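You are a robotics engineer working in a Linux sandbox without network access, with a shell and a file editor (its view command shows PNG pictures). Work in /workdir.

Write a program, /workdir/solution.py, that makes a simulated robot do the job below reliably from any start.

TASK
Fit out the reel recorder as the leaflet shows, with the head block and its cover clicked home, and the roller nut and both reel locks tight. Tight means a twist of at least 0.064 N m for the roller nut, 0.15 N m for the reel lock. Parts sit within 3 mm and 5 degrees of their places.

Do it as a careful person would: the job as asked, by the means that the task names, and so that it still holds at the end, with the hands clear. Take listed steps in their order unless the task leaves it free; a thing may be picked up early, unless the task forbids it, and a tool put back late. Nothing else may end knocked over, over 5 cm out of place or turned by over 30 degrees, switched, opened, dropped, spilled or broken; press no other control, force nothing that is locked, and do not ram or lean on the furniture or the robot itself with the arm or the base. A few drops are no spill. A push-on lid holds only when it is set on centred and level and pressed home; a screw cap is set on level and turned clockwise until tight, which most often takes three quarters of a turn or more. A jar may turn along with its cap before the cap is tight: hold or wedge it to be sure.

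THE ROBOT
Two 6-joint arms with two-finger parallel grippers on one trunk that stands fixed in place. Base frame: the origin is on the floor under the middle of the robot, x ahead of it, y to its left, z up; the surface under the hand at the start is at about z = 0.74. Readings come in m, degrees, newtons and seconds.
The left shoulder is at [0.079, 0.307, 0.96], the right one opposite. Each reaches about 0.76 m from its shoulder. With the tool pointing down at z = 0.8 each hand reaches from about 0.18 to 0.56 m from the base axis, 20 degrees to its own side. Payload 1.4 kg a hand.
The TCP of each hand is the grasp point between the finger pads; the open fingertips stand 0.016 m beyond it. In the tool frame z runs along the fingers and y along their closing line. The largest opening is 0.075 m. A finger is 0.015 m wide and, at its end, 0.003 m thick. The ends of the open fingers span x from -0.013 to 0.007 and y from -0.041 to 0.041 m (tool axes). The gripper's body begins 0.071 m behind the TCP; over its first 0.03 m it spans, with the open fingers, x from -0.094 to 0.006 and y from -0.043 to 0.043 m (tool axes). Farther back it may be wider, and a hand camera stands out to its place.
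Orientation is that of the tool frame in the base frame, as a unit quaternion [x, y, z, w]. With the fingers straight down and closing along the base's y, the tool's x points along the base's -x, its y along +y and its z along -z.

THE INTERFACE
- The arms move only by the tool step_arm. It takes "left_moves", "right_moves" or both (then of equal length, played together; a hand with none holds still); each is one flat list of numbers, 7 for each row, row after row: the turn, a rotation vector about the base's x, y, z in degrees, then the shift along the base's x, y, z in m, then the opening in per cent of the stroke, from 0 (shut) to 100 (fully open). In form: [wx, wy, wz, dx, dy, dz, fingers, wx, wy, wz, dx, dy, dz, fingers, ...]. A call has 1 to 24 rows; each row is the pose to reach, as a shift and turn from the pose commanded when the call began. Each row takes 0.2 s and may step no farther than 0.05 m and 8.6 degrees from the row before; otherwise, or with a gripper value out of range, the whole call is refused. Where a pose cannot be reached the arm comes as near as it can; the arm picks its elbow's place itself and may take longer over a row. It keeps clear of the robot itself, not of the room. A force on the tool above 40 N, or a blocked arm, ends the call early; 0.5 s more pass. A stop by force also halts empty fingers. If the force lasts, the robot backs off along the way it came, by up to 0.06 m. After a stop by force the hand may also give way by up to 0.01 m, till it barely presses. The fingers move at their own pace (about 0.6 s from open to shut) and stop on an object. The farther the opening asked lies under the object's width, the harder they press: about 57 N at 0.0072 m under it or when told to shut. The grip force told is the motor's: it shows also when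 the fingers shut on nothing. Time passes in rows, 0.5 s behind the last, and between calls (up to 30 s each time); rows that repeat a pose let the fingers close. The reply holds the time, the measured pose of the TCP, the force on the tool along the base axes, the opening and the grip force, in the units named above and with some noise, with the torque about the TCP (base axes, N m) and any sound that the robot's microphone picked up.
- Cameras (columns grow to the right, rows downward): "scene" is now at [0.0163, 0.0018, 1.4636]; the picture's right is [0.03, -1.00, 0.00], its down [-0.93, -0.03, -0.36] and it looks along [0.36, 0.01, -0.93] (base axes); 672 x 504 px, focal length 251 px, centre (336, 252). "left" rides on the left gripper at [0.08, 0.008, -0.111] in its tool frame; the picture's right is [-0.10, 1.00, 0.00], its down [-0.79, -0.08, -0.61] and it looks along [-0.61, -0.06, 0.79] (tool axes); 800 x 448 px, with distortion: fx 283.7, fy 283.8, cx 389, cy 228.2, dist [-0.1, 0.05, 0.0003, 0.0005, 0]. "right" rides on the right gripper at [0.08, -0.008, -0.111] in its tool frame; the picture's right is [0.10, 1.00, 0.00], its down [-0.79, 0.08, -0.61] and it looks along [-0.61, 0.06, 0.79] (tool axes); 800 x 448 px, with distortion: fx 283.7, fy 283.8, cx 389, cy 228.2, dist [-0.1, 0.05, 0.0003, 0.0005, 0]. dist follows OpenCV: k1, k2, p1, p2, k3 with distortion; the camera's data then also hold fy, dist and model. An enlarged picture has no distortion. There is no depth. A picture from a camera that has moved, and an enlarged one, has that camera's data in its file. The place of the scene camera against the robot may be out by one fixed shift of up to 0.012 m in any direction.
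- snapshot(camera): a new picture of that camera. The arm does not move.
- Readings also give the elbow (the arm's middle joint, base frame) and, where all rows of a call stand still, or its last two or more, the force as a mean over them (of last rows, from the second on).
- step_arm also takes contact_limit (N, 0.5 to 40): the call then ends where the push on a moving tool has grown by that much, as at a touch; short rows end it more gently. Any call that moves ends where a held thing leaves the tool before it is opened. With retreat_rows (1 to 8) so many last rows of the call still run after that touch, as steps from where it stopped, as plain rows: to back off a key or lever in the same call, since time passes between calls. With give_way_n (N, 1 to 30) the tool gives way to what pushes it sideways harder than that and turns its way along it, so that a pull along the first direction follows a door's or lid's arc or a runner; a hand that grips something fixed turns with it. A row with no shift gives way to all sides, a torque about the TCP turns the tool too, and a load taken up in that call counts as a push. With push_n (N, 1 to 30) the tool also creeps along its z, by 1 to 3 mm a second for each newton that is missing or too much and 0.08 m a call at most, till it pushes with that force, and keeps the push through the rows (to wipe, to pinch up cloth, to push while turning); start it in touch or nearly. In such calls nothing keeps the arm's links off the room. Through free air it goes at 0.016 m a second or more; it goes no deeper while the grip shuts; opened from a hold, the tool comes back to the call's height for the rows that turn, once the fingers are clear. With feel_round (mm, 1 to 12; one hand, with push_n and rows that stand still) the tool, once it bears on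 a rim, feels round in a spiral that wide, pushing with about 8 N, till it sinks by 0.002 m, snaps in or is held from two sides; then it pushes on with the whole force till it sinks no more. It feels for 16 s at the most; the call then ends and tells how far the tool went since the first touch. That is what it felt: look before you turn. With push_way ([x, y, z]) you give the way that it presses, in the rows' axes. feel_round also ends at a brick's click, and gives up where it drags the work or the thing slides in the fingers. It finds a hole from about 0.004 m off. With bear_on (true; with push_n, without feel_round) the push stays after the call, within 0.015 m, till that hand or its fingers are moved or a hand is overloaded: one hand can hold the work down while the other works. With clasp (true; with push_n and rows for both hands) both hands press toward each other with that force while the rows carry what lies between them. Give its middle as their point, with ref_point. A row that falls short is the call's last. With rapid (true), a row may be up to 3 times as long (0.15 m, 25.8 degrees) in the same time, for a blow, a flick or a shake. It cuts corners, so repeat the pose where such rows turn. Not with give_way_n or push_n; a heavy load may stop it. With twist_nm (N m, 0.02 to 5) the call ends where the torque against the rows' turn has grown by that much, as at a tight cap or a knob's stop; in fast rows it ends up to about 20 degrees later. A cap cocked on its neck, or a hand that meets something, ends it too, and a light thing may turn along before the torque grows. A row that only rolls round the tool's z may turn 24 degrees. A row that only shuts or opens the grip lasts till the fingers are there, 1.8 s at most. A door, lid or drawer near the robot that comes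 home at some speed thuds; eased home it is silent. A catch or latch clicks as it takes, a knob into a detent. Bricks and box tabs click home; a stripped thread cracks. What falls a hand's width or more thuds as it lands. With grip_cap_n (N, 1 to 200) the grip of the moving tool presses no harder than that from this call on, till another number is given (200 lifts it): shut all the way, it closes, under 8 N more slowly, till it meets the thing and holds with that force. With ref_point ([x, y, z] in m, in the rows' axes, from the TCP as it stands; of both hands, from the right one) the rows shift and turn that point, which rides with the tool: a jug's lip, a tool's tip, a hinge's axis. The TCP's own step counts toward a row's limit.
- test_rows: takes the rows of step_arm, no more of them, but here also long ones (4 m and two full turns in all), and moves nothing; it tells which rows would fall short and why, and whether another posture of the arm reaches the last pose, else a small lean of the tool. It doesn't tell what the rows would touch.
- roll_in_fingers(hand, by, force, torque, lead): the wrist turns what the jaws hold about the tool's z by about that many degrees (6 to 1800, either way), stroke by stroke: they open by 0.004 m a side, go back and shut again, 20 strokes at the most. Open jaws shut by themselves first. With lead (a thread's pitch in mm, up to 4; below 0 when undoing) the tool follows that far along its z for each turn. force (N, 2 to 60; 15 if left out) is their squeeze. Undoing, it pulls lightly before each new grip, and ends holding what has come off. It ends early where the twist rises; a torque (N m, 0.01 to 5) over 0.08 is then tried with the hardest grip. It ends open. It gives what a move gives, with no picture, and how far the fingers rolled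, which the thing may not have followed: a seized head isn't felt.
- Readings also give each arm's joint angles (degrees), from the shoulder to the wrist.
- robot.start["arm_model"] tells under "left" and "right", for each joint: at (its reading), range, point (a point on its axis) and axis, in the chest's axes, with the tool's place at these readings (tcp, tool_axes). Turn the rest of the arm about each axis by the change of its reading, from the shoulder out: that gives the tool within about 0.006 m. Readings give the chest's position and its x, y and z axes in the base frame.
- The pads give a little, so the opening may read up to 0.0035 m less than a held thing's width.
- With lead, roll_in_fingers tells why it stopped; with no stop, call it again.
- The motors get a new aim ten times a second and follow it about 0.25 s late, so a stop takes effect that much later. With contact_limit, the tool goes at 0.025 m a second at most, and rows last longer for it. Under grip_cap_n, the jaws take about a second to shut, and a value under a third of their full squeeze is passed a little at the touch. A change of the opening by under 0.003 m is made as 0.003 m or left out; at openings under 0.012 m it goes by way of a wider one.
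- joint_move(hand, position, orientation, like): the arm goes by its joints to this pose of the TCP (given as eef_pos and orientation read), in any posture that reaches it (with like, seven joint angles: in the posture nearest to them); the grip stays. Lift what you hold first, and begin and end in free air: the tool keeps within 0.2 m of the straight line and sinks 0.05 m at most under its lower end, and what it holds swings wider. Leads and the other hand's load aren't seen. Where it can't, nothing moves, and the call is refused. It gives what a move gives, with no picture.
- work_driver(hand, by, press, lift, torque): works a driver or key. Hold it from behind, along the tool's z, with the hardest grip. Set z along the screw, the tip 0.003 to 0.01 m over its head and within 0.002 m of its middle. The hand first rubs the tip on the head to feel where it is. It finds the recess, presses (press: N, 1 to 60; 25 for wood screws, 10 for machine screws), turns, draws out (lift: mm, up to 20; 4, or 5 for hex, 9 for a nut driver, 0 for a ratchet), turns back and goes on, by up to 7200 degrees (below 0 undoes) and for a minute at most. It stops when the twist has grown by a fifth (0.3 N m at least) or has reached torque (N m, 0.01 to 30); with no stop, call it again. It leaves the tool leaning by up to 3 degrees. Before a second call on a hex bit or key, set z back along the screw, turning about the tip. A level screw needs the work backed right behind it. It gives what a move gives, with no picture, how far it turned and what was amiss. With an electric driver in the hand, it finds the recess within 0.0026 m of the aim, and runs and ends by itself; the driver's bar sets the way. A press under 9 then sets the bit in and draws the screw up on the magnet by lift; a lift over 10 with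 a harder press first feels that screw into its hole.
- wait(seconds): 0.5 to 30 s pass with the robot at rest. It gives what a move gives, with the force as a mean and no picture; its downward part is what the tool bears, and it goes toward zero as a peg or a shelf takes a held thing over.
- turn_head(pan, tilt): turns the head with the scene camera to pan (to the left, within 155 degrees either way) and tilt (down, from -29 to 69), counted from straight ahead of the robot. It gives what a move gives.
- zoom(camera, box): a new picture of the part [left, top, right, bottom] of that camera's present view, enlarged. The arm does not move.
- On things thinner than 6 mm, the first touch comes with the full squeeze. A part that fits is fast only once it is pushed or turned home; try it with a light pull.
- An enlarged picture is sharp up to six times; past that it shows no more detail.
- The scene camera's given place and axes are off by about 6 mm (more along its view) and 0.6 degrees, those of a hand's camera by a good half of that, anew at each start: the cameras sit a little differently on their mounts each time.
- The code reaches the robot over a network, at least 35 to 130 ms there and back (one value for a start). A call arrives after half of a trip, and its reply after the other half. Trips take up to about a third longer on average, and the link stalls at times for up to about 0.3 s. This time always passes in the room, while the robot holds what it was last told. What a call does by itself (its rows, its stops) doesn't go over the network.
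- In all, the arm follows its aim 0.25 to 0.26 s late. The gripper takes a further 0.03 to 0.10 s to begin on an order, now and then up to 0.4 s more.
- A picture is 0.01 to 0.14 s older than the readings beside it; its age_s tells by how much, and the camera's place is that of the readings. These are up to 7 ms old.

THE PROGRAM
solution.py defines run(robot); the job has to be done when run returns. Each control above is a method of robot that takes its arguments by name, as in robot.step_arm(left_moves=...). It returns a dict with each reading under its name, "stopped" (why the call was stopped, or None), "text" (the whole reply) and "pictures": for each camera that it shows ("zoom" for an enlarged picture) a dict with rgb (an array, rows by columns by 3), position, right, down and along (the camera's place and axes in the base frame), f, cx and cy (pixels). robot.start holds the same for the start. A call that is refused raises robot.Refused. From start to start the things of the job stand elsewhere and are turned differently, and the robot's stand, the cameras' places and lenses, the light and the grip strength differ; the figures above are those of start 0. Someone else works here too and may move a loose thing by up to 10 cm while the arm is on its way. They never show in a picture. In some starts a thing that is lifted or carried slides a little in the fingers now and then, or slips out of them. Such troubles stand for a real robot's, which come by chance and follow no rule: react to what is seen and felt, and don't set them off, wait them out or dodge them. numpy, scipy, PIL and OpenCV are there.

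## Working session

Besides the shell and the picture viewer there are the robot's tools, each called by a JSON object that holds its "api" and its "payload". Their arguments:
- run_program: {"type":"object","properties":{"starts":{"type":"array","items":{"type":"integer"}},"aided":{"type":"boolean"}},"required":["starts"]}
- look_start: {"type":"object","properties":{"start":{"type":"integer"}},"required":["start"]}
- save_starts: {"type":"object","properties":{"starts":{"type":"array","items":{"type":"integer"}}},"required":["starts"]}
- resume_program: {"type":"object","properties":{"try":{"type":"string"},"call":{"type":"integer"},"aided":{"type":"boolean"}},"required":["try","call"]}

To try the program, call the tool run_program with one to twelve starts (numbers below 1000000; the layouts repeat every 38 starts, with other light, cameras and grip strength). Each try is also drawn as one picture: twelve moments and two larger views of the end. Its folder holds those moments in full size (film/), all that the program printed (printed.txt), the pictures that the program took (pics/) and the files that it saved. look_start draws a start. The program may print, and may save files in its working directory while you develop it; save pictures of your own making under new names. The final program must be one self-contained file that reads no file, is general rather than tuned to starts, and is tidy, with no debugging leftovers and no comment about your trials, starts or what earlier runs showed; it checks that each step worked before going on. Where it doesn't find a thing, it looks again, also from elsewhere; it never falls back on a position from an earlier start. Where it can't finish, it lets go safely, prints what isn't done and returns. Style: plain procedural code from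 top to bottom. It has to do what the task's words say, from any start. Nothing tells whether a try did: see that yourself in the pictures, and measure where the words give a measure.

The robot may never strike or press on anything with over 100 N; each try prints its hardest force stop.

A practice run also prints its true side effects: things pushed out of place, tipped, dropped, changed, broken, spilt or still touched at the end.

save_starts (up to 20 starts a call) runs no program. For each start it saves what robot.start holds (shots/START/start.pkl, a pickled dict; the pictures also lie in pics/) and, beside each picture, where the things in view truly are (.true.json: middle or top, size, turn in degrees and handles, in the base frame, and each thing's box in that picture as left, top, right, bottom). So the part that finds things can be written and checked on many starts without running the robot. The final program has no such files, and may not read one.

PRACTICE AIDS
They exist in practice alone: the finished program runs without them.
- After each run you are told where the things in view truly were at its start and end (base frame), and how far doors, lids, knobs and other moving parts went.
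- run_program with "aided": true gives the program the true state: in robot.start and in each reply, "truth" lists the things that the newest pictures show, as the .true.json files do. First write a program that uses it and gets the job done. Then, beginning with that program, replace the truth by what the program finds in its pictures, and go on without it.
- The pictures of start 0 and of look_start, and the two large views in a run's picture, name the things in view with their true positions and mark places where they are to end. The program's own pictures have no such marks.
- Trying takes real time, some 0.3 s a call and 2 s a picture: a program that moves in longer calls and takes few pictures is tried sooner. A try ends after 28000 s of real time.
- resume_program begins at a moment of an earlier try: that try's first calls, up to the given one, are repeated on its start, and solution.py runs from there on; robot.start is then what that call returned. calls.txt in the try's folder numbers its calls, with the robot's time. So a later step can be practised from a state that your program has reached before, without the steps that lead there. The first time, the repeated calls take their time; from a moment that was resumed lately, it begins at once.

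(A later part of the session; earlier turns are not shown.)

```bash
cd /workdir && cat src/a_geometry.py src/b_shapes.py
```

```text
import itertools
import math
from types import SimpleNamespace

import cv2
import numpy as np
from scipy.ndimage import map_coordinates
from scipy.optimize import least_squares
from scipy.spatial import ConvexHull
from scipy.spatial.transform import Rotation

MM = 0.001
DEG = math.pi / 180
HANDS = ("left", "right")
JOINT_AXES = (2, 1, 1, 1, 0, 2)
JOINT_SCATTER = np.array([0.13, 0.2, 0.25, 0.17, 0.13, 0.13]) * DEG
JOINT_STIFFNESS = np.array([80, 80, 80, 20, 10, 10])
STROKE = 0.075
LEAST_BEND = 10 * DEG
RELAY_COST = 7.0
DRAG_COST = 8.0
HOVER = 0.004
TABLE_HEIGHT = 0.74
HEAD_POSES = ((7, 58), (-8, 62), (22, 55), (7, 48), (7, 68))
inv = np.linalg.inv
norm = np.linalg.norm


# ---------------------------------------------------------------- poses (4 x 4)

def frame(rotation=None, place=None):
    pose = np.eye(4)
    if rotation is not None:
        pose[:3, :3] = rotation
    if place is not None:
        pose[:3, 3] = place
    return pose


def shift(x, y, z):
    return frame(place=[x, y, z])


def turn(axis, angle):
    return frame(Rotation.from_euler(axis, angle).as_matrix())


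def apply(pose, points):
    return np.asarray(points) @ pose[:3, :3].T + pose[:3, 3]


def from_twist(twist):
    return frame(Rotation.from_rotvec(twist[3:]).as_matrix(), twist[:3])


def to_twist(pose):
    return np.r_[pose[:3, 3], Rotation.from_matrix(pose[:3, :3]).as_rotvec()]


def gap(start, end):
    """The shift and the turn, in base axes, that lead from one pose to another."""
    spin = Rotation.from_matrix(end[:3, :3] @ start[:3, :3].T).as_rotvec()
    return np.r_[end[:3, 3] - start[:3, 3], spin]


def moved(pose, step):
    return frame(Rotation.from_rotvec(step[3:]).as_matrix() @ pose[:3, :3], pose[:3, 3] + step[:3])


def heading(pose):
    return math.atan2(pose[1, 0], pose[0, 0])


def lean(pose):
    return math.acos(min(1.0, pose[2, 2]))


def wrap(angle, period=2 * math.pi):
    return (angle + period / 2) % period - period / 2


def upright(x, y, z, yaw=0.0):
    return shift(x, y, z) @ turn("z", yaw)


# ---------------------------------------------------------------- shapes (given in mm)
# A shape is a list of convex solids and flat loops.  "dark" is +1 where an outline is darker
# inside than outside, -1 where it is lighter, 0 where any change of colour will do, and None
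# for a solid that only hides other things.

def circle(x, y, radius, z, count=36, first=0.0, last=360.0):
    angles = np.linspace(first, last, count, endpoint=last - first < 360) * DEG
    return np.c_[x + radius * np.cos(angles), y + radius * np.sin(angles), np.full(count, z)]


def rectangle(x, y, half_x, half_y, z):
    return np.array([[x + a * half_x, y + b * half_y, z] for a, b in ((-1, -1), (1, -1), (1, 1), (-1, 1))], float)


def solid(corners, dark=0):
    points = np.vstack(corners) * MM
    planes = np.unique(ConvexHull(points).equations.round(7), axis=0)
    return SimpleNamespace(points=points, planes=planes, dark=dark, closed=True)


def loop(points, dark=0, closed=True):
    """An edge on a face that looks up; its inside lies to the left of its run."""
    return SimpleNamespace(points=np.array(points, float) * MM, planes=None, dark=dark, closed=closed)


def drum(x, y, profile, dark=0, count=36):
    return solid([circle(x, y, radius, z, count) for radius, z in profile], dark)


def slab(x, y, half_x, half_y, bottom, top, dark=0, bevel=0.0):
    corners = [rectangle(x, y, half_x, half_y, bottom), rectangle(x, y, half_x, half_y, top - bevel)]
    return solid(corners + [rectangle(x, y, half_x - bevel, half_y - bevel, top)], dark)


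def placed(shape, pose, hidden=False):
    """The shape in another frame; if hidden, only what it covers up."""
    result = []
    for piece in shape:
        if piece.planes is None and hidden:
            continue
        planes = None if piece.planes is None else piece.planes @ inv(pose)
        result.append(SimpleNamespace(points=apply(pose, piece.points), planes=planes,
                                      dark=None if hidden else piece.dark, closed=piece.closed))
    return result


def post(x, y, radius, bottom, top):
    return drum(x, y, [(radius + 0.3, bottom), (radius + 0.3, top)], None, 10)


DECK_HEIGHT = 0.070
POSTS = ((-77, 43, 6, 31), (77, 43, 6, 31), (-77, 43, 26, 6), (77, 43, 26, 6), (-117, -62, 5, 24), (117, -62, 5, 24),
         (61, -74, 5, 27), (61, -54, 4, 17), (-48, -66, 5, 18), (-8, -66, 5, 18))
DECK = [
    loop([(141, -104, 0), (141, 104, 0)], -1, False), loop([(-141, 104, 0), (-141, -104, 0)], -1, False),
    loop([(135, 110, 0), (-135, 110, 0)], -1, False), loop([(-135, -110, 0), (135, -110, 0)], -1, False),
    slab(-28, -66, 36, 17, 0, 6, 1, 1), post(-48, -66, 3, 6, 18), post(-8, -66, 2, 6, 18),
    post(61, -74, 3, 4, 27), post(61, -54, 3.5, 0, 17),
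    *(drum(x, 43, [(25.9, 0), (25.9, 5), (24.9, 6)], 1) for x in (-77, 77)),
    *(post(x, 43, 4, 6, 31) for x in (-77, 77)),
    *(drum(x, y, [(7.9, 0), (7.9, 3), (6.9, 4)], 1, 24) for x, y in ((-117, -62), (117, -62), (61, -74))),
    *(post(x, -62, 3, 4, 24) for x in (-117, 117)),
]


LEAFLET = [loop([(-212, 0, 2), (212, 0, 2), (212, 139, 274), (-212, 139, 274)], -1)]
LEAFLET_LEAN = 27 * DEG


def reel_shape():
    shape = [loop(circle(0, 0, 64.2, 12, 72)), loop(circle(0, 0, 4.25, 12, 20)), drum(0, 0, [(22.7, 0), (22.7, 12)], None, 20)]
    for middle in (0, 180):
        window = np.vstack([circle(0, 0, 58.1, 12, 20, middle - 53, middle + 53), circle(0, 0, 22.7, 12, 12, middle - 48, middle + 48)[::-1]])
        blade = np.vstack([circle(0, 0, 63.7, 12, 6, middle + 53, middle + 127), circle(0, 0, 22, 12, 2, middle + 48, middle + 132)])
        shape += [loop(window), solid([blade, blade - [0, 0, 12]], None)]
    return shape


def kind(shape, size, period, grips, low, colour, ring):
    """Size: half length, half width and height.  Period: the turn after which the part looks the same.
    Grips: (heading of the closing line, width).  Low: the finger tips' height over the part's foot.
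    The colour shows on a ring of this radius on the top.
    """
    return SimpleNamespace(shape=shape, half=np.array(size[:2]) * MM, height=size[2] * MM, round=size[0] == size[1], period=period * DEG,
                           grips=[(angle * DEG, width * MM) for angle, width in grips], low=low * MM, colour=colour, ring=ring)


# Colours are given against the table's, as logarithms: lightness, red over green, blue over green.
WOOD, BLACK = (0, 0, 0), (-1.65, -0.17, 0.3)
KINDS = {
    "guide roller": kind(
        [drum(0, 0, [(11.33, 0.3), (11.33, 3.2)]), drum(0, 0, [(9.2, 2), (9.2, 12)], None, 16), drum(0, 0, [(11.3, 12.5), (11.3, 15.4)], None),
         loop(circle(0, 0, 10.75, 16), 1), loop(circle(0, 0, 10.75, 3.85), 1), loop(circle(0, 0, 3.35, 16, 20))],
        (11, 11, 16), 0, [(0, 22)], 2.5, (-0.6, 0.1, -0.9), 7.5),
    "pinch roller": kind(
        [drum(0, 0, [(14.42, 0.5), (14.42, 11.3), (13.7, 12)], 1), loop(circle(0, 0, 6.6, 12, 24), -1), loop(circle(0, 0, 3.35, 12, 20))],
        (14, 14, 12), 0, [(0, 28)], 2.5, BLACK, 10.5),
    "roller nut": kind(
        [drum(0, 0, [(10.6, 3.8), (10.6, 13)]), loop(circle(0, 0, 9.85, 14)), loop(circle(0, 0, 3.35, 14, 20))],
        (10, 10, 14), 0, [(0, 20)], 3.5, (0.1, -0.17, 0.29), 7),
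    "reel lock": kind(
        [drum(0, 0, [(15.25, 4.1), (15.25, 16.8), (14.3, 18)]), loop(circle(0, 0, 14.85, 17.4), -1), loop(circle(0, 0, 4.35, 18, 20), 1)],
        (15, 15, 18), 0, [(0, 29)], 4.5, (0.36, -0.21, 0.35), 9.5),
    "head block": kind(
        [slab(0, 1.6, 30, 10.4, 0, 19), loop(rectangle(0, 1.6, 30, 10.4, 19)), slab(0, -11, 23, 3, 3, 16, None),
         loop(circle(-20, 0, 3.33, 19, 20), 1), loop(circle(20, 0, 2.35, 19, 16), 1)],
        (30, 14, 19), 360, [(90, 26), (0, 60)], 4.5, (-0.6, -0.77, -0.15), 7.5),
    "head cover": kind(
        [slab(0, 0, 39.4, 20.4, 0.3, 32, 1, 0.6), loop(rectangle(0, 0, 34, 6.25, 32), -1)],
        (39.5, 20.5, 32), 180, [(90, 41)], 12, (-1.3, -0.14, 0.27), 16),
    "red reel": kind(reel_shape(), (64, 64, 12), 180, [(0, 47)], 2.5, (-0.55, 0.87, 0.19), 15),
    "blue reel": kind(reel_shape(), (64, 64, 12), 180, [(0, 45)], 2.5, (-0.5, -0.7, 0.87), 15),
}
PLAIN_REEL = [loop(circle(0, 0, 64.2, 12, 72)), drum(0, 0, [(64, 0), (64, 12)], None)]

# A finger's cross-sections from its tip: z, front x, back x, thickness.
FINGER = ((16, 6, -4.6, 1.9), (14.5, 7, -7.5, 2.4), (-9.8, 7, -25, 6.6), (-30, 7, -38.4, 14.6), (-70, 7, -90, 30))


def finger_piece(side, opening, levels, spare, dark):
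    corners = [(x, side * (opening / MM / 2 + y), z + spare) for z, front, back, thick in levels
               for x in (front + spare, back - spare) for y in (-spare, thick + spare)]
    return solid([corners], dark)


def finger_shape(opening):
    return [finger_piece(side, opening, *piece) for side in (-1, 1) for piece in ((FINGER[:3], 0, 1), (FINGER[2:], 1, None))]


def hand_shape(opening):
    """What fingers and gripper body hide, in the tool frame."""
    fingers = [finger_piece(side, opening, levels, 0.8, None) for side in (-1, 1) for levels in (FINGER[:3], FINGER[2:])]
    return fingers + [slab(-44, 0, 56, 52, -130, -66, None)]


# The leaflet's steps: kind, seat on the deck (mm), top of the pin that it goes over (mm), thread pitch (mm), twist (N m).
STEPS = (("guide roller", (-117, -62, 4), 24, 0, 0), ("guide roller", (117, -62, 4), 24, 0, 0),
         ("head block", (-28, -66, 6), 18, 0, 0), ("head cover", (-28, -66, 0), 6, 0, 0),
         ("pinch roller", (61, -74, 4), 27, 0, 0), ("roller nut", (61, -74, 16), 27, 1.0, 0.064),
         ("red reel", (-77, 43, 6), 31, 0, 0), ("blue reel", (77, 43, 6), 31, 0, 0),
         ("reel lock", (-77, 43, 18), 31, 1.25, 0.15), ("reel lock", (77, 43, 18), 31, 1.25, 0.15))
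THREAD_TURNS = 6
BLOCK_TOP = 0.025
```

```bash
cd /workdir && cat src/c_vision.py src/d_arm.py
```

```text
# ---------------------------------------------------------------- pictures

def prepare(picture):
    """A picture with its camera's pose and its colours on a scale that light does not change."""
    axes = np.array([picture["right"], picture["down"], picture["along"]], float).T
    rgb = np.asarray(picture["rgb"], np.float32)
    return SimpleNamespace(
        pose=frame(Rotation.from_matrix(axes).as_matrix(), picture["position"]),
        focal=np.array([picture["f"], picture.get("fy", picture["f"])]),
        centre=np.array([picture["cx"], picture["cy"]]) - 0.5, dist=picture.get("dist"),
        size=np.array(rgb.shape[1::-1]), rgb=cv2.GaussianBlur(rgb, (0, 0), 0.8))


def pixels(view, points):
    """Where points, given in the camera's frame, show in the picture."""
    flat = points[..., :2] / np.maximum(points[..., 2:], 0.005)
    if view.dist is not None:
        k1, k2, p1, p2 = view.dist[:4]
        x, y = flat[..., 0], flat[..., 1]
        r2 = x * x + y * y
        scale = 1 + k1 * r2 + k2 * r2 * r2
        flat = np.stack([x * scale + 2 * p1 * x * y + p2 * (r2 + 2 * x * x),
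                         y * scale + p1 * (r2 + 2 * y * y) + 2 * p2 * x * y], -1)
    return flat * view.focal + view.centre


def colours_at(image, spots):
    spots = np.asarray(spots, np.float32)
    return cv2.remap(image, spots[..., 0], spots[..., 1], cv2.INTER_LINEAR, borderMode=cv2.BORDER_REPLICATE)


def covered(points, eye, shape):
    """Which points lie behind a solid of the shape, seen from the eye."""
    hidden = np.zeros(len(points), bool)
    rays = points - eye
    reach = 1 - 0.6 * MM / norm(rays, axis=1)
    for piece in shape:
        if piece.planes is None:
            continue
        rate = rays @ piece.planes[:, :3].T
        height = piece.planes[:, :3] @ eye + piece.planes[:, 3] + 0.1 * MM
        crossing = -height / np.where(np.abs(rate) < 1e-12, 1e-12, rate)
        enters = np.where(rate < 0, crossing, 0).max(1)
        leaves = np.where(rate >= 0, crossing, 9).min(1)
        hidden |= enters < np.minimum(leaves, reach)
    return hidden


def outline(view, shape, pose, blockers=(), spacing=4.0):
    """Points on the visible edges of a shape, with their pixels and outward normals.

    The pose leads from the shape's frame to the camera's; blockers are in the camera's frame.
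    """
    eye = inv(pose)[:3, 3]
    starts, ends, dark = [], [], []
    for piece in shape:
        seen = apply(pose, piece.points)
        if piece.dark is None or seen[:, 2].max() < 0.03:
            continue
        ring = piece.points
        if piece.planes is not None:
            if seen[:, 2].min() < 0.01:
                continue
            flat = (seen[:, :2] / seen[:, 2:] * 1000).astype(np.float32)
            ring = ring[cv2.convexHull(flat, clockwise=True, returnPoints=False).ravel()]
        count = len(ring) - (not piece.closed)
        starts.append(ring[:count])
        ends.append(np.roll(ring, -1, 0)[:count])
        dark.append(np.full(count, piece.dark))
    if not starts:
        return SimpleNamespace(points=np.zeros((0, 3)), spots=np.zeros((0, 2)), normals=np.zeros((0, 2)), dark=np.zeros(0))
    starts, ends, dark = np.vstack(starts), np.vstack(ends), np.concatenate(dark)
    depth = np.maximum(norm((starts + ends) / 2 - eye, axis=1), 0.08)
    total = np.r_[0, np.cumsum(norm(ends - starts, axis=1) * view.focal[0] / depth)]
    marks = np.arange(spacing / 2, total[-1], spacing)
    index = np.searchsorted(total, marks) - 1
    runs = (ends - starts)[index]
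    points = starts[index] + runs * ((marks - total[index]) / np.diff(total)[index])[:, None]
    seen = apply(pose, points)
    spots = pixels(view, seen)
    along = pixels(view, apply(pose, points + runs * 0.001)) - spots
    normals = np.c_[-along[:, 1], along[:, 0]] / (norm(along, axis=1)[:, None] + 1e-12)
    keep = (seen[:, 2] > 0.03) & (spots > 3).all(1) & (spots < view.size - 4).all(1)
    keep[keep] = ~covered(points[keep], eye, shape) & ~covered(seen[keep], np.zeros(3), blockers)
    return SimpleNamespace(points=points[keep], spots=spots[keep], normals=normals[keep], dark=dark[index][keep])


def edge_strength(inner, outer, dark):
    """How much two colours differ, in the sense that is expected."""
    change = (outer - inner) / ((outer + inner) / 2 + 25)
    level = (outer.min(-1) - inner.min(-1)) / ((outer.min(-1) + inner.min(-1)) / 2 + 25)
    tint = change - change.mean(-1, keepdims=True)
    either = np.sqrt((change ** 2).mean(-1) + 3 * (tint ** 2).mean(-1))
    return np.where(dark == 0, either, level * dark)


def find_edges(view, edge, reach):
    """For each outline point: the offset along its normal to the best edge, and its strength."""
    steps = np.arange(-math.ceil(reach) - 2, math.ceil(reach) + 2.1, 0.5)
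    lines = edge.spots[:, None] + edge.normals[:, None] * steps[None, :, None]
    sideways = edge.normals[:, None, ::-1] * [1, -1]
    profile = sum(colours_at(view.rgb, lines + k * sideways) for k in (-1, 0, 1)) / 3
    inner, outer, steps = profile[:, :-4], profile[:, 4:], steps[2:-2]
    strength = edge_strength(inner, outer, edge.dark[:, None])
    slope = np.where(edge.dark[:, None] == 0, norm(outer - inner, axis=2), (outer.min(2) - inner.min(2)) * edge.dark[:, None])
    peak = (slope[:, 1:-1] >= slope[:, :-2]) & (slope[:, 1:-1] > slope[:, 2:])
    merit = np.tanh(strength[:, 1:-1] / 0.25) * np.exp(-0.7 * (steps[1:-1] / reach) ** 2) * peak
    best = merit.argmax(1) + 1
    rows = np.arange(len(best))
    before, here, after = (slope[rows, best + k] for k in (-1, 0, 1))
    fine = np.clip(0.5 * (before - after) / np.minimum(before - 2 * here + after, -1e-6), -1, 1)
    return steps[best] + 0.5 * fine, np.where(merit.max(1) > 0, strength[rows, best], 0)


def refine(views, shape, pose, spread, blockers=(), reaches=(6, 4, 2.5, 1.5, 1.0), prior=None):
    """Fits a shape's pose in the camera's frame to the edges in views taken from one place.

    Spread is how far (shift, turn; in the shape's axes) it may lie from the prior; reaches are
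    the search lengths in thousandths of a radian times four, about one plain pixel each.
    """
    prior = pose if prior is None else prior
    nudges = [from_twist(1e-5 * unit) for unit in np.eye(6)]
    share = count = 0
    information = np.diag(1 / np.square(spread))
    for reach in reaches:
        found = []
        for view in views:
            edge = outline(view, shape, pose, blockers)
            if len(edge.points):
                span = max(1.5, reach * view.focal[0] / 284)
                offsets, strength = find_edges(view, edge, span)
                goals = edge.spots + edge.normals * offsets[:, None]
                found.append((view, edge, goals, np.tanh(strength / 0.15) * (strength > 0.04), span))
        if not found:
            return SimpleNamespace(pose=pose, share=0.0, count=0, doubt=np.array(spread))
        for _ in range(4):
            information = np.diag(1 / np.square(spread))
            pull = -information @ to_twist(inv(prior) @ pose)
            good = count = 0
            for view, edge, goals, trust, span in found:
                misses = [((goals - pixels(view, apply(pose @ nudge, edge.points))) * edge.normals).sum(1)
                          for nudge in [np.eye(4)] + nudges]
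                slopes = (misses[0][:, None] - np.array(misses[1:]).T) / 1e-5
                width = max(0.6, span / 3)
                weights = trust / (1 + (misses[0] / width) ** 2) ** 2 / (2 * width) ** 2
                information = information + slopes.T @ (slopes * weights[:, None])
                pull = pull + slopes.T @ (weights * misses[0])
                good += ((np.abs(misses[0]) < 0.8 + view.focal[0] / 1200) & (trust > 0)).sum()
                count += len(trust)
            pose = pose @ from_twist(np.linalg.solve(information, pull))
        share = good / count
    return SimpleNamespace(pose=pose, share=share, count=count, doubt=np.sqrt(np.diag(inv(information))))


def scan(view, shape, pose, reach, step, yaws=(0.0,), blockers=(), keep=3):
    """Slides and turns a shape in its own plane; gives the poses whose outline fits best."""
    ticks = np.arange(-reach, reach + step / 2, step)
    grid = np.stack([*np.meshgrid(ticks, ticks), np.zeros((len(ticks),) * 2)], -1).reshape(-1, 3)
    half = max(1.0, 0.7 * step * view.focal[0] / norm(pose[:3, 3]))
    smooth = cv2.GaussianBlur(view.rgb, (0, 0), 0.6 * half)
    results = []
    for yaw in yaws:
        turned = pose @ turn("z", yaw)
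        edge = outline(view, shape, turned, blockers, 2.0)
        if len(edge.points) < 8:
            continue
        pick = np.linspace(0, len(edge.points) - 1, min(120, len(edge.points))).astype(int)
        spots = pixels(view, apply(turned, edge.points[pick])[None] + (grid @ pose[:3, :3].T)[:, None])
        reach_out = edge.normals[pick] * half
        strength = edge_strength(colours_at(smooth, spots - reach_out), colours_at(smooth, spots + reach_out), edge.dark[pick])
        inside = (spots > 0).all(2) & (spots < view.size).all(2)
        score = (np.tanh(strength / 0.3) * inside).mean(1).reshape(len(ticks), -1).astype(np.float32)
        peaks = np.flatnonzero(score >= cv2.dilate(score, np.ones((5, 5), np.uint8)))
        for index in peaks[np.argsort(-score.ravel()[peaks])[:keep]]:
            results.append((score.ravel()[index], pose @ shift(*grid[index]) @ turn("z", yaw)))
    results.sort(key=lambda result: -result[0])
    return [result[1] for result in results[:keep]]


# ---------------------------------------------------------------- the arms' geometry
# Six angles describe an arm: swing, shoulder, elbow, wrist pitch, wrist side tilt and roll.

def axis_turns(axis, angles):
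    first, second = (axis + 1) % 3, (axis + 2) % 3
    poses = np.zeros(np.shape(angles) + (4, 4))
    poses[..., axis, axis] = poses[..., 3, 3] = 1
    poses[..., first, first] = poses[..., second, second] = np.cos(angles)
    poses[..., second, first], poses[..., first, second] = np.sin(angles), -np.sin(angles)
    return poses


def joint_frames(arm, angles):
    """The frames of the six joints and of the tool, for one set of angles or many."""
    out, upper, fore, wrist = arm.lengths
    links = (arm.base, (out, 0, 0), (0, 0, upper), (0, 0, fore), (0, 0, wrist), (0, 0, 0))
    pose, frames = np.eye(4), []
    for index, (link, axis) in enumerate(zip(links, JOINT_AXES)):
        pose = pose @ shift(*link) @ axis_turns(axis, np.asarray(angles)[..., index])
        frames.append(pose)
    return frames + [pose @ shift(*arm.tip)]


def forward(arm, angles):
    return joint_frames(arm, angles)[-1]


def inverse(arm, poses, least_bend=0.0):
    """The angles for one tool pose or many; the elbow bends the least where a pose is too far."""
    out, upper, fore, wrist = arm.lengths
    centre = poses[..., :3, 3] - poses[..., :3, :3] @ arm.tip - arm.base
    swing = np.arctan2(centre[..., 1], centre[..., 0])
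    local = axis_turns(2, -swing) @ poses
    pitch = np.arctan2(local[..., 0, 2], local[..., 2, 2]) % (2 * math.pi)
    far = np.hypot(centre[..., 0], centre[..., 1]) - out - wrist * np.sin(pitch)
    high = centre[..., 2] - wrist * np.cos(pitch)
    elbow = np.arccos(np.clip((far ** 2 + high ** 2 - upper ** 2 - fore ** 2) / (2 * upper * fore), -1, math.cos(least_bend)))
    shoulder = np.arctan2(far, high) - np.arctan2(fore * np.sin(elbow), upper + fore * np.cos(elbow))
    side = -np.arcsin(np.clip(local[..., 1, 2], -1, 1))
    roll = np.arctan2(local[..., 1, 0], local[..., 1, 1])
    return np.stack([swing, shoulder, elbow, pitch - shoulder - elbow, side, roll], -1)


def read_pose(reply, hand):
    return frame(Rotation.from_quat(reply[f"{hand}_orientation"]).as_matrix(), reply[f"{hand}_eef_pos"])


def make_arm(start, hand):
    model = start["arm_model"][hand]
    points, axes, ranges, readings = (np.delete(model[key], 2, 0) for key in ("point", "axis", "range", "at"))
    wrist = points[4] + axes[4] * ((points[5] - points[4]) @ axes[4])
    arm = SimpleNamespace(
        hand=hand, base=np.array(start["chest position"]) + [*points[0, :2], points[1, 2]],
        lengths=[norm((points[1] - points[0])[:2]), norm(points[2] - points[1]), norm(points[3] - points[2]), norm(wrist - points[3])],
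        tip=np.array(model["tool_axes"]) @ (model["tcp"] - wrist))
    arm.angles = inverse(arm, read_pose(start, hand))
    own_axes = [pose[:3, axis] for pose, axis in zip(joint_frames(arm, arm.angles), JOINT_AXES)]
    arm.scale = np.sign((own_axes * axes).sum(1)) * DEG
    arm.zero = arm.angles - arm.scale * readings
    arm.limits = np.sort(arm.zero + arm.scale * ranges.T, axis=0)
    arm.stuck, arm.adrift = np.zeros(6), False
    arm.aim, arm.fingers, arm.opening, arm.held = arm.angles.copy(), 100.0, start[f"{hand}_opening"], None
    arm.offsets, arm.sag = np.zeros(6), np.zeros(3)
    arm.given_mount = inv(read_pose(start, hand)) @ prepare(start["pictures"][hand]).pose
    arm.mount, arm.mount_share = arm.given_mount, 0.0
    return arm


def tool_pose(arm, angles=None):
    """Where the tool truly is, by the present calibration."""
    return shift(*arm.sag) @ forward(arm, (arm.angles if angles is None else angles) + arm.offsets)


def angles_for(arm, poses):
    return inverse(arm, shift(*-arm.sag) @ poses) - arm.offsets


def within_reach(arm, poses, least_bend):
    """Angles for poses that may be too far, and are then fallen short of."""
    angles = inverse(arm, shift(*-arm.sag) @ poses, least_bend + max(0.0, arm.offsets[2])) - arm.offsets
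    return np.clip(angles, arm.limits[0] + 2 * DEG, arm.limits[1] - 2 * DEG)


def jacobian(arm, angles, point):
    """How a point that rides with the tool shifts, and how the tool turns, with each joint."""
    frames = joint_frames(arm, angles + arm.offsets)
    axes = np.array([pose[:3, axis] for pose, axis in zip(frames, JOINT_AXES)])
    levers = point - arm.sag - np.array([pose[:3, 3] for pose in frames[:6]])
    return np.vstack([np.cross(axes, levers).T, axes.T])


def update_angles(arm, angles, pose, doubt):
    """Takes on angles, known so well, after matching them to a pose as the motors read it."""
    sharpness = 1 / np.array([0.05 * MM] * 3 + [0.08 * DEG] * 3)
    slopes = jacobian(arm, angles, tool_pose(arm, angles)[:3, 3]) * sharpness[:, None]
    miss = gap(forward(arm, angles), pose) * sharpness
    arm.angles = angles + np.linalg.solve(slopes.T @ slopes + np.eye(6) / doubt ** 2, slopes.T @ miss)


def held_pose(arm):
    return tool_pose(arm) @ arm.holding
```

```bash
cd /workdir && cat src/e_motion.py src/f_looking.py
```

```text
# ---------------------------------------------------------------- moving
# Each joint trails its aim by its friction, so every aim is set that much ahead.

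def lead_for(angles, sense):
    friction = np.array([0.3, 0.85 + 0.75 * abs(math.sin(angles[1])), 0.75, 0.6, 0.6, 0.55])
    return (sense * friction - [0, 0.15, 0.15, 0, 0, 0]) * DEG


def take_readings(job, reply):
    job.reply = reply
    job.clicked = job.clicked or "snap" in reply["text"] or "click" in reply["text"]
    for arm in job.arms:
        angles = arm.zero + arm.scale * np.delete(reply[f"{arm.hand}_joint angles"], 2)
        update_angles(arm, angles, read_pose(reply, arm.hand), 0.06 * DEG)
        arm.opening = reply[f"{arm.hand}_opening"]
    return reply


def rest(job, seconds=0.5):
    return take_readings(job, job.robot.wait(seconds=seconds))


def row_lengths(arm, path, stride, sweep):
    poses = forward(arm, path)
    steps = np.array([gap(before, after) for before, after in zip(poses, poses[1:])])
    return np.maximum(norm(steps[:, :3], axis=1) / stride, norm(steps[:, 3:], axis=1) / sweep)


def send(job, arm, aims, **options):
    """Plays joint aims as rows, and tells whether they ran to their end."""
    aims = np.vstack([arm.aim, np.clip(aims, arm.limits[0] + 0.5 * DEG, arm.limits[1] - 0.5 * DEG)])
    while (lengths := row_lengths(arm, aims, 0.047, 8.2 * DEG)).max() > 1:
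        long = np.flatnonzero(lengths > 1)
        aims = np.insert(aims, long + 1, (aims[long] + aims[long + 1]) / 2, 0)
    for batch in np.array_split(aims[1:], math.ceil((len(aims) - 1) / 24)):
        origin = forward(arm, arm.aim)
        steps = [gap(origin, pose) for pose in forward(arm, batch)]
        rows = [float(value) for step in steps for value in (*step[3:] / DEG, *step[:3], arm.fingers)]
        reply = take_readings(job, job.robot.step_arm(**{f"{arm.hand}_moves": rows}, **options))
        arm.aim = batch[-1]
        trace(job, arm, "send", len(batch), options)  # DEV
        if reply["stopped"] or "out of reach" in reply["text"]:
            for each in job.arms:
                each.aim, each.adrift = each.angles.copy(), True
            return False
    return True


def take_bearings(job, arm):
    """After a call has ended early the commanded pose is unknown: sets it anew, in free air."""
    if not arm.adrift:
        return
    pose = forward(arm, arm.angles)
    try:
        reply = job.robot.joint_move(hand=arm.hand, position=pose[:3, 3].tolist(), like=list(job.reply[f"{arm.hand}_joint angles"]),
                                     orientation=Rotation.from_matrix(pose[:3, :3]).as_quat().tolist())
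    except job.robot.Refused:
        return
    arm.aim, arm.adrift = arm.angles.copy(), False
    take_readings(job, reply)
    trace(job, arm, "bearings")  # DEV


def bearing(arm, angles, force):
    """How far the joints' springs must be wound for the finger tips to exert a force."""
    return jacobian(arm, angles, apply(tool_pose(arm, angles), [0, 0, 0.012]))[:3].T @ force / JOINT_STIFFNESS


def follow(job, arm, path, stride=0.035, hold=1, down=0.0, **options):
    """Leads the arm through a list of joint angles and eases it in at the end, bearing down so hard."""
    path = np.vstack([arm.angles, path])
    path = np.vstack([path[:1]] + [np.linspace(before, after, 5)[1:] for before, after in zip(path, path[1:])])
    marks = np.r_[0, np.cumsum(row_lengths(arm, path, stride, min(7 * DEG, stride * 4)) + 1e-9)]
    count = math.ceil(marks[-1])
    stops = marks[-1] / count * np.r_[0.4, np.arange(1, count), count - 0.3, count]
    goals = np.array([np.interp(stops, marks, column) for column in path.T]).T
    anchor, sense, aims = path[0], np.zeros(6), []
    for goal in goals:
        moving = np.abs(goal - anchor) > 0.02 * DEG
        sense, anchor = np.where(moving, np.sign(goal - anchor), sense), np.where(moving, goal, anchor)
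        aims.append(goal + lead_for(goal, sense) + arm.stuck * (arm.stuck * sense > 0) + bearing(arm, goal, [0, 0, -down]))
    done = send(job, arm, aims + aims[-1:] * hold, **options)
    stayed = np.abs(arm.angles - path[0]) < 0.06 * DEG
    arm.stuck = stayed * sense * np.minimum(np.maximum(arm.stuck * sense, 0) + 0.15 * DEG, 0.6 * DEG)
    return done


def straight(job, arm, goal, stride=0.02, **options):
    """Moves the tool along a straight line."""
    here = tool_pose(arm)
    step = gap(here, goal)
    count = math.ceil(norm(step[:3]) / 0.01 + norm(step[3:]) / 0.1) + 1
    poses = np.array([moved(here, step * part) for part in np.linspace(0, 1, count + 1)[1:]])
    return follow(job, arm, within_reach(arm, poses, LEAST_BEND / 2), stride, **options)


def nudge(job, arm, miss, weights, point):
    """Takes out a miss (shift of a point, turn) with the joints that can do it most exactly."""
    slopes, miss = weights @ jacobian(arm, arm.angles, point), weights @ miss
    best = None
    for joints in itertools.product((False, True), repeat=6):
        used = slopes * joints
        change = np.linalg.solve(used.T @ used + np.eye(6) / (8 * DEG) ** 2, used.T @ miss)
        cost = ((used @ change - miss) ** 2).sum() + ((used * JOINT_SCATTER) ** 2).sum()
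        if any(joints) and (best is None or cost < best[0]):
            best = cost, change
    follow(job, arm, [arm.angles + best[1]], 0.01, hold=2)


def settle(job, arm, goal, riding, allowed, slant=(0, 0), tries=8):
    """Brings a frame that rides with the tool to a goal.

    Allowed are the misses across, in height, in tilt and in heading; with a slant, a miss
    across counts from the line that rises at that slant from the goal.
    """
    weights = np.diag(1 / np.array(allowed)[[0, 0, 1, 2, 2, 3]])
    weights[:2, 2] = -np.array(slant) / allowed[0]
    for attempt in range(tries + 1):
        here = tool_pose(arm) @ riding
        miss = gap(here, goal)
        sizes = weights @ miss
        note("  settle", attempt, sizes * np.array(allowed)[[0, 0, 1, 2, 2, 3]] * [1e3, 1e3, 1e3, 57, 57, 57])  # DEV
        if max(norm(sizes[:2]), abs(sizes[2]), norm(sizes[3:5]), abs(sizes[5])) < 1 + attempt / 16:
            return attempt
        if attempt < tries:
            nudge(job, arm, miss, weights, here[:3, 3])
    return tries + 1


def press(job, arm, angles, force):
    """Bears down with about this force where the arm has these angles; the joints' springs give the force."""
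    wound = bearing(arm, angles, [0, 0, -force])
    aim = angles + wound + lead_for(angles, np.clip(wound * JOINT_STIFFNESS / 0.3, -1, 1)) * (force > 0)
    return send(job, arm, list(np.linspace(arm.aim, aim, 4)[1:]) + [aim] * 2)


def grip(job, arm, opening, **options):
    """Sets the fingers and waits for them, while the arm pushes no way."""
    arm.fingers = float(np.clip(100 * opening / STROKE, 0, 100))
    send(job, arm, [arm.angles] * (3 if opening else 6), **options)


# ---------------------------------------------------------------- looking with the hands' cameras

def look(job, arm):
    """A picture from a hand's camera, placed by the present calibration."""
    view = prepare(job.robot.snapshot(camera=arm.hand)["pictures"][arm.hand])
    update_angles(arm, arm.angles, view.pose @ inv(arm.given_mount), 0.12 * DEG)
    view.pose = tool_pose(arm) @ arm.mount
    view.hand = placed(hand_shape(arm.opening), inv(arm.mount))
    return view


def enlarge(job, camera, view, points, most=5.0):
    """An enlarged picture of what lies round these points (base frame)."""
    spots = pixels(view, apply(inv(view.pose), points))
    scale = np.clip(1 / (np.ptp(spots, axis=0) / view.size).max(), 1, most)
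    half = view.size / scale / 2
    middle = np.clip((spots.min(0) + spots.max(0)) / 2, half, view.size - half)
    box = [int(value) for value in (*middle - half, *middle + half)]
    close = prepare(job.robot.zoom(camera=camera, box=box)["pictures"]["zoom"])
    close.pose = view.pose
    return close


def box_corners(kind, spare=0.0):
    half = (kind.half + spare) / MM
    return np.vstack([rectangle(0, 0, *half, z) for z in (-spare / MM, (kind.height + spare) / MM)]) * MM


def fit_mount(arm, view):
    """Finds from the open fingers in a picture where the camera truly sits on the hand."""
    shape, prior = finger_shape(arm.opening), inv(arm.given_mount)
    for seed in ((0, 0, 0), (0, 3, 0), (0, -3, 0), (3, 0, 3), (-3, 0, -3), (3, 0, -3), (-3, 0, 3)):
        fit = refine([view], shape, prior @ shift(*np.array(seed) * MM), [0.004] * 3 + [0.003] * 3, (), (12, 8, 6, 4, 2.5, 1.5, 1), prior)
        if fit.share > arm.mount_share:
            arm.mount, arm.mount_share = inv(fit.pose), fit.share
        if arm.mount_share > 0.9:
            break


def plain_shape(kind):
    """A reel may turn and is a mere drum when it is not the thing looked for."""
    return PLAIN_REEL if kind.round and kind.period else kind.shape


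def deck_shape(job):
    """The deck with all that has been fitted to it."""
    return DECK + [piece for part in job.parts if part.seated for piece in placed(plain_shape(part.kind), part.seat)]


def sight_deck(job, view, reach=0.0, blockers=()):
    """Fits the deck in a hand's picture, in the camera's frame; None where it does not show."""
    shape, guess, blockers = deck_shape(job), inv(view.pose) @ job.recorder, view.hand + list(blockers)
    fit = refine([view], shape, guess, [0.02] * 3 + [0.06] * 3, blockers, (10, 8, 6, 4, 2.5, 1.5, 1))
    if reach and fit.share < 0.8:
        for seed in scan(view, shape, guess, reach, 0.003, np.arange(-6, 7, 3) * DEG, blockers):
            other = refine([view], shape, seed, [0.02] * 3 + [0.06] * 3, blockers, (10, 8, 6, 4, 2.5, 1.5, 1))
            fit = max(fit, other, key=lambda each: each.share)
    note("  deck", round(fit.share, 2), fit.count, tw(inv(guess) @ fit.pose), fit.doubt * [1e3, 1e3, 1e3, 57, 57, 57])  # DEV
    return fit if fit.share > 0.55 and fit.count > 60 else None


def calibrate(job, arm, view, fit):
    """Adds a sighting of the deck, and fits both arms' joint offsets and sag and the recorder's place to all of them."""
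    job.sightings.append((arm, arm.angles.copy(), fit))
    spread = np.r_[[0.01, 0.01, 2 * DEG], 2 * ([1.5 * DEG] * 6 + [0.001, 0.001, 0.006])]

    def use(values):
        x, y, yaw = job.surveyed + values[:3] * spread[:3]
        job.recorder = upright(x, y, job.table + DECK_HEIGHT, yaw)
        for each, own in zip(job.arms, (values * spread)[3:].reshape(2, 9)):
            each.offsets, each.sag = own[:6], own[6:]

    def misses(values):
        use(values)
        found = [to_twist(inv(tool_pose(each, angles)) @ job.recorder @ inv(each.mount @ seen.pose))
                 / np.hypot([0.001] * 3 + [0.3 * DEG] * 3, seen.doubt[[0, 0, 2, 3, 3, 5]]) for each, angles, seen in job.sightings]
        return np.concatenate(found + [values])

    job.calibration = least_squares(misses, job.calibration, loss="soft_l1", f_scale=2.0, max_nfev=8).x
    use(job.calibration)
    view.pose = tool_pose(arm) @ arm.mount


def likeness(colours, table, colour):
    """How well colours match one that is given against the table's."""
    ratio = np.log((colours + 2) / (table + 2))
    tints = np.stack([ratio.mean(-1), ratio[..., 0] - ratio[..., 1], ratio[..., 2] - ratio[..., 1]], -1)
    return np.exp(-0.5 * (((tints - colour) / (np.array([0.3, 0.1, 0.1]) + 0.17 * np.abs(colour))) ** 2).sum(-1))


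def top_colour(view, kind, pose):
    """The colour of a part's top, if it has this pose in the camera's frame."""
    return np.median(colours_at(view.rgb, pixels(view, apply(pose, circle(0, 0, kind.ring, kind.height / MM)[None] * MM)))[0], 0)


def fit_part(view, kind, guess, spread, blockers, reach, yaws=(0.0,)):
    """The best fit of a part near a guess, both in the camera's frame."""
    seeds = [guess] + scan(view, kind.shape, guess, reach, max(0.0007, reach / 12), yaws, blockers)
    spread = [*spread[:5], spread[5] if kind.period else 1e-4]
    fits = [refine([view], kind.shape, seed, spread, blockers, (4, 3, 2, 1.5, 1, 0.6, 0.4)) for seed in seeds]
    best = max(fits, key=lambda fit: fit.share).pose
    for step in (-0.005, 0.005):
        seed = shift(*best[:3, 3] / norm(best[:3, 3]) * step) @ best
        fits.append(refine([view], kind.shape, seed, spread, blockers, (2, 1.5, 1, 0.6, 0.4), best))
    return max(fits, key=lambda fit: fit.share)
```

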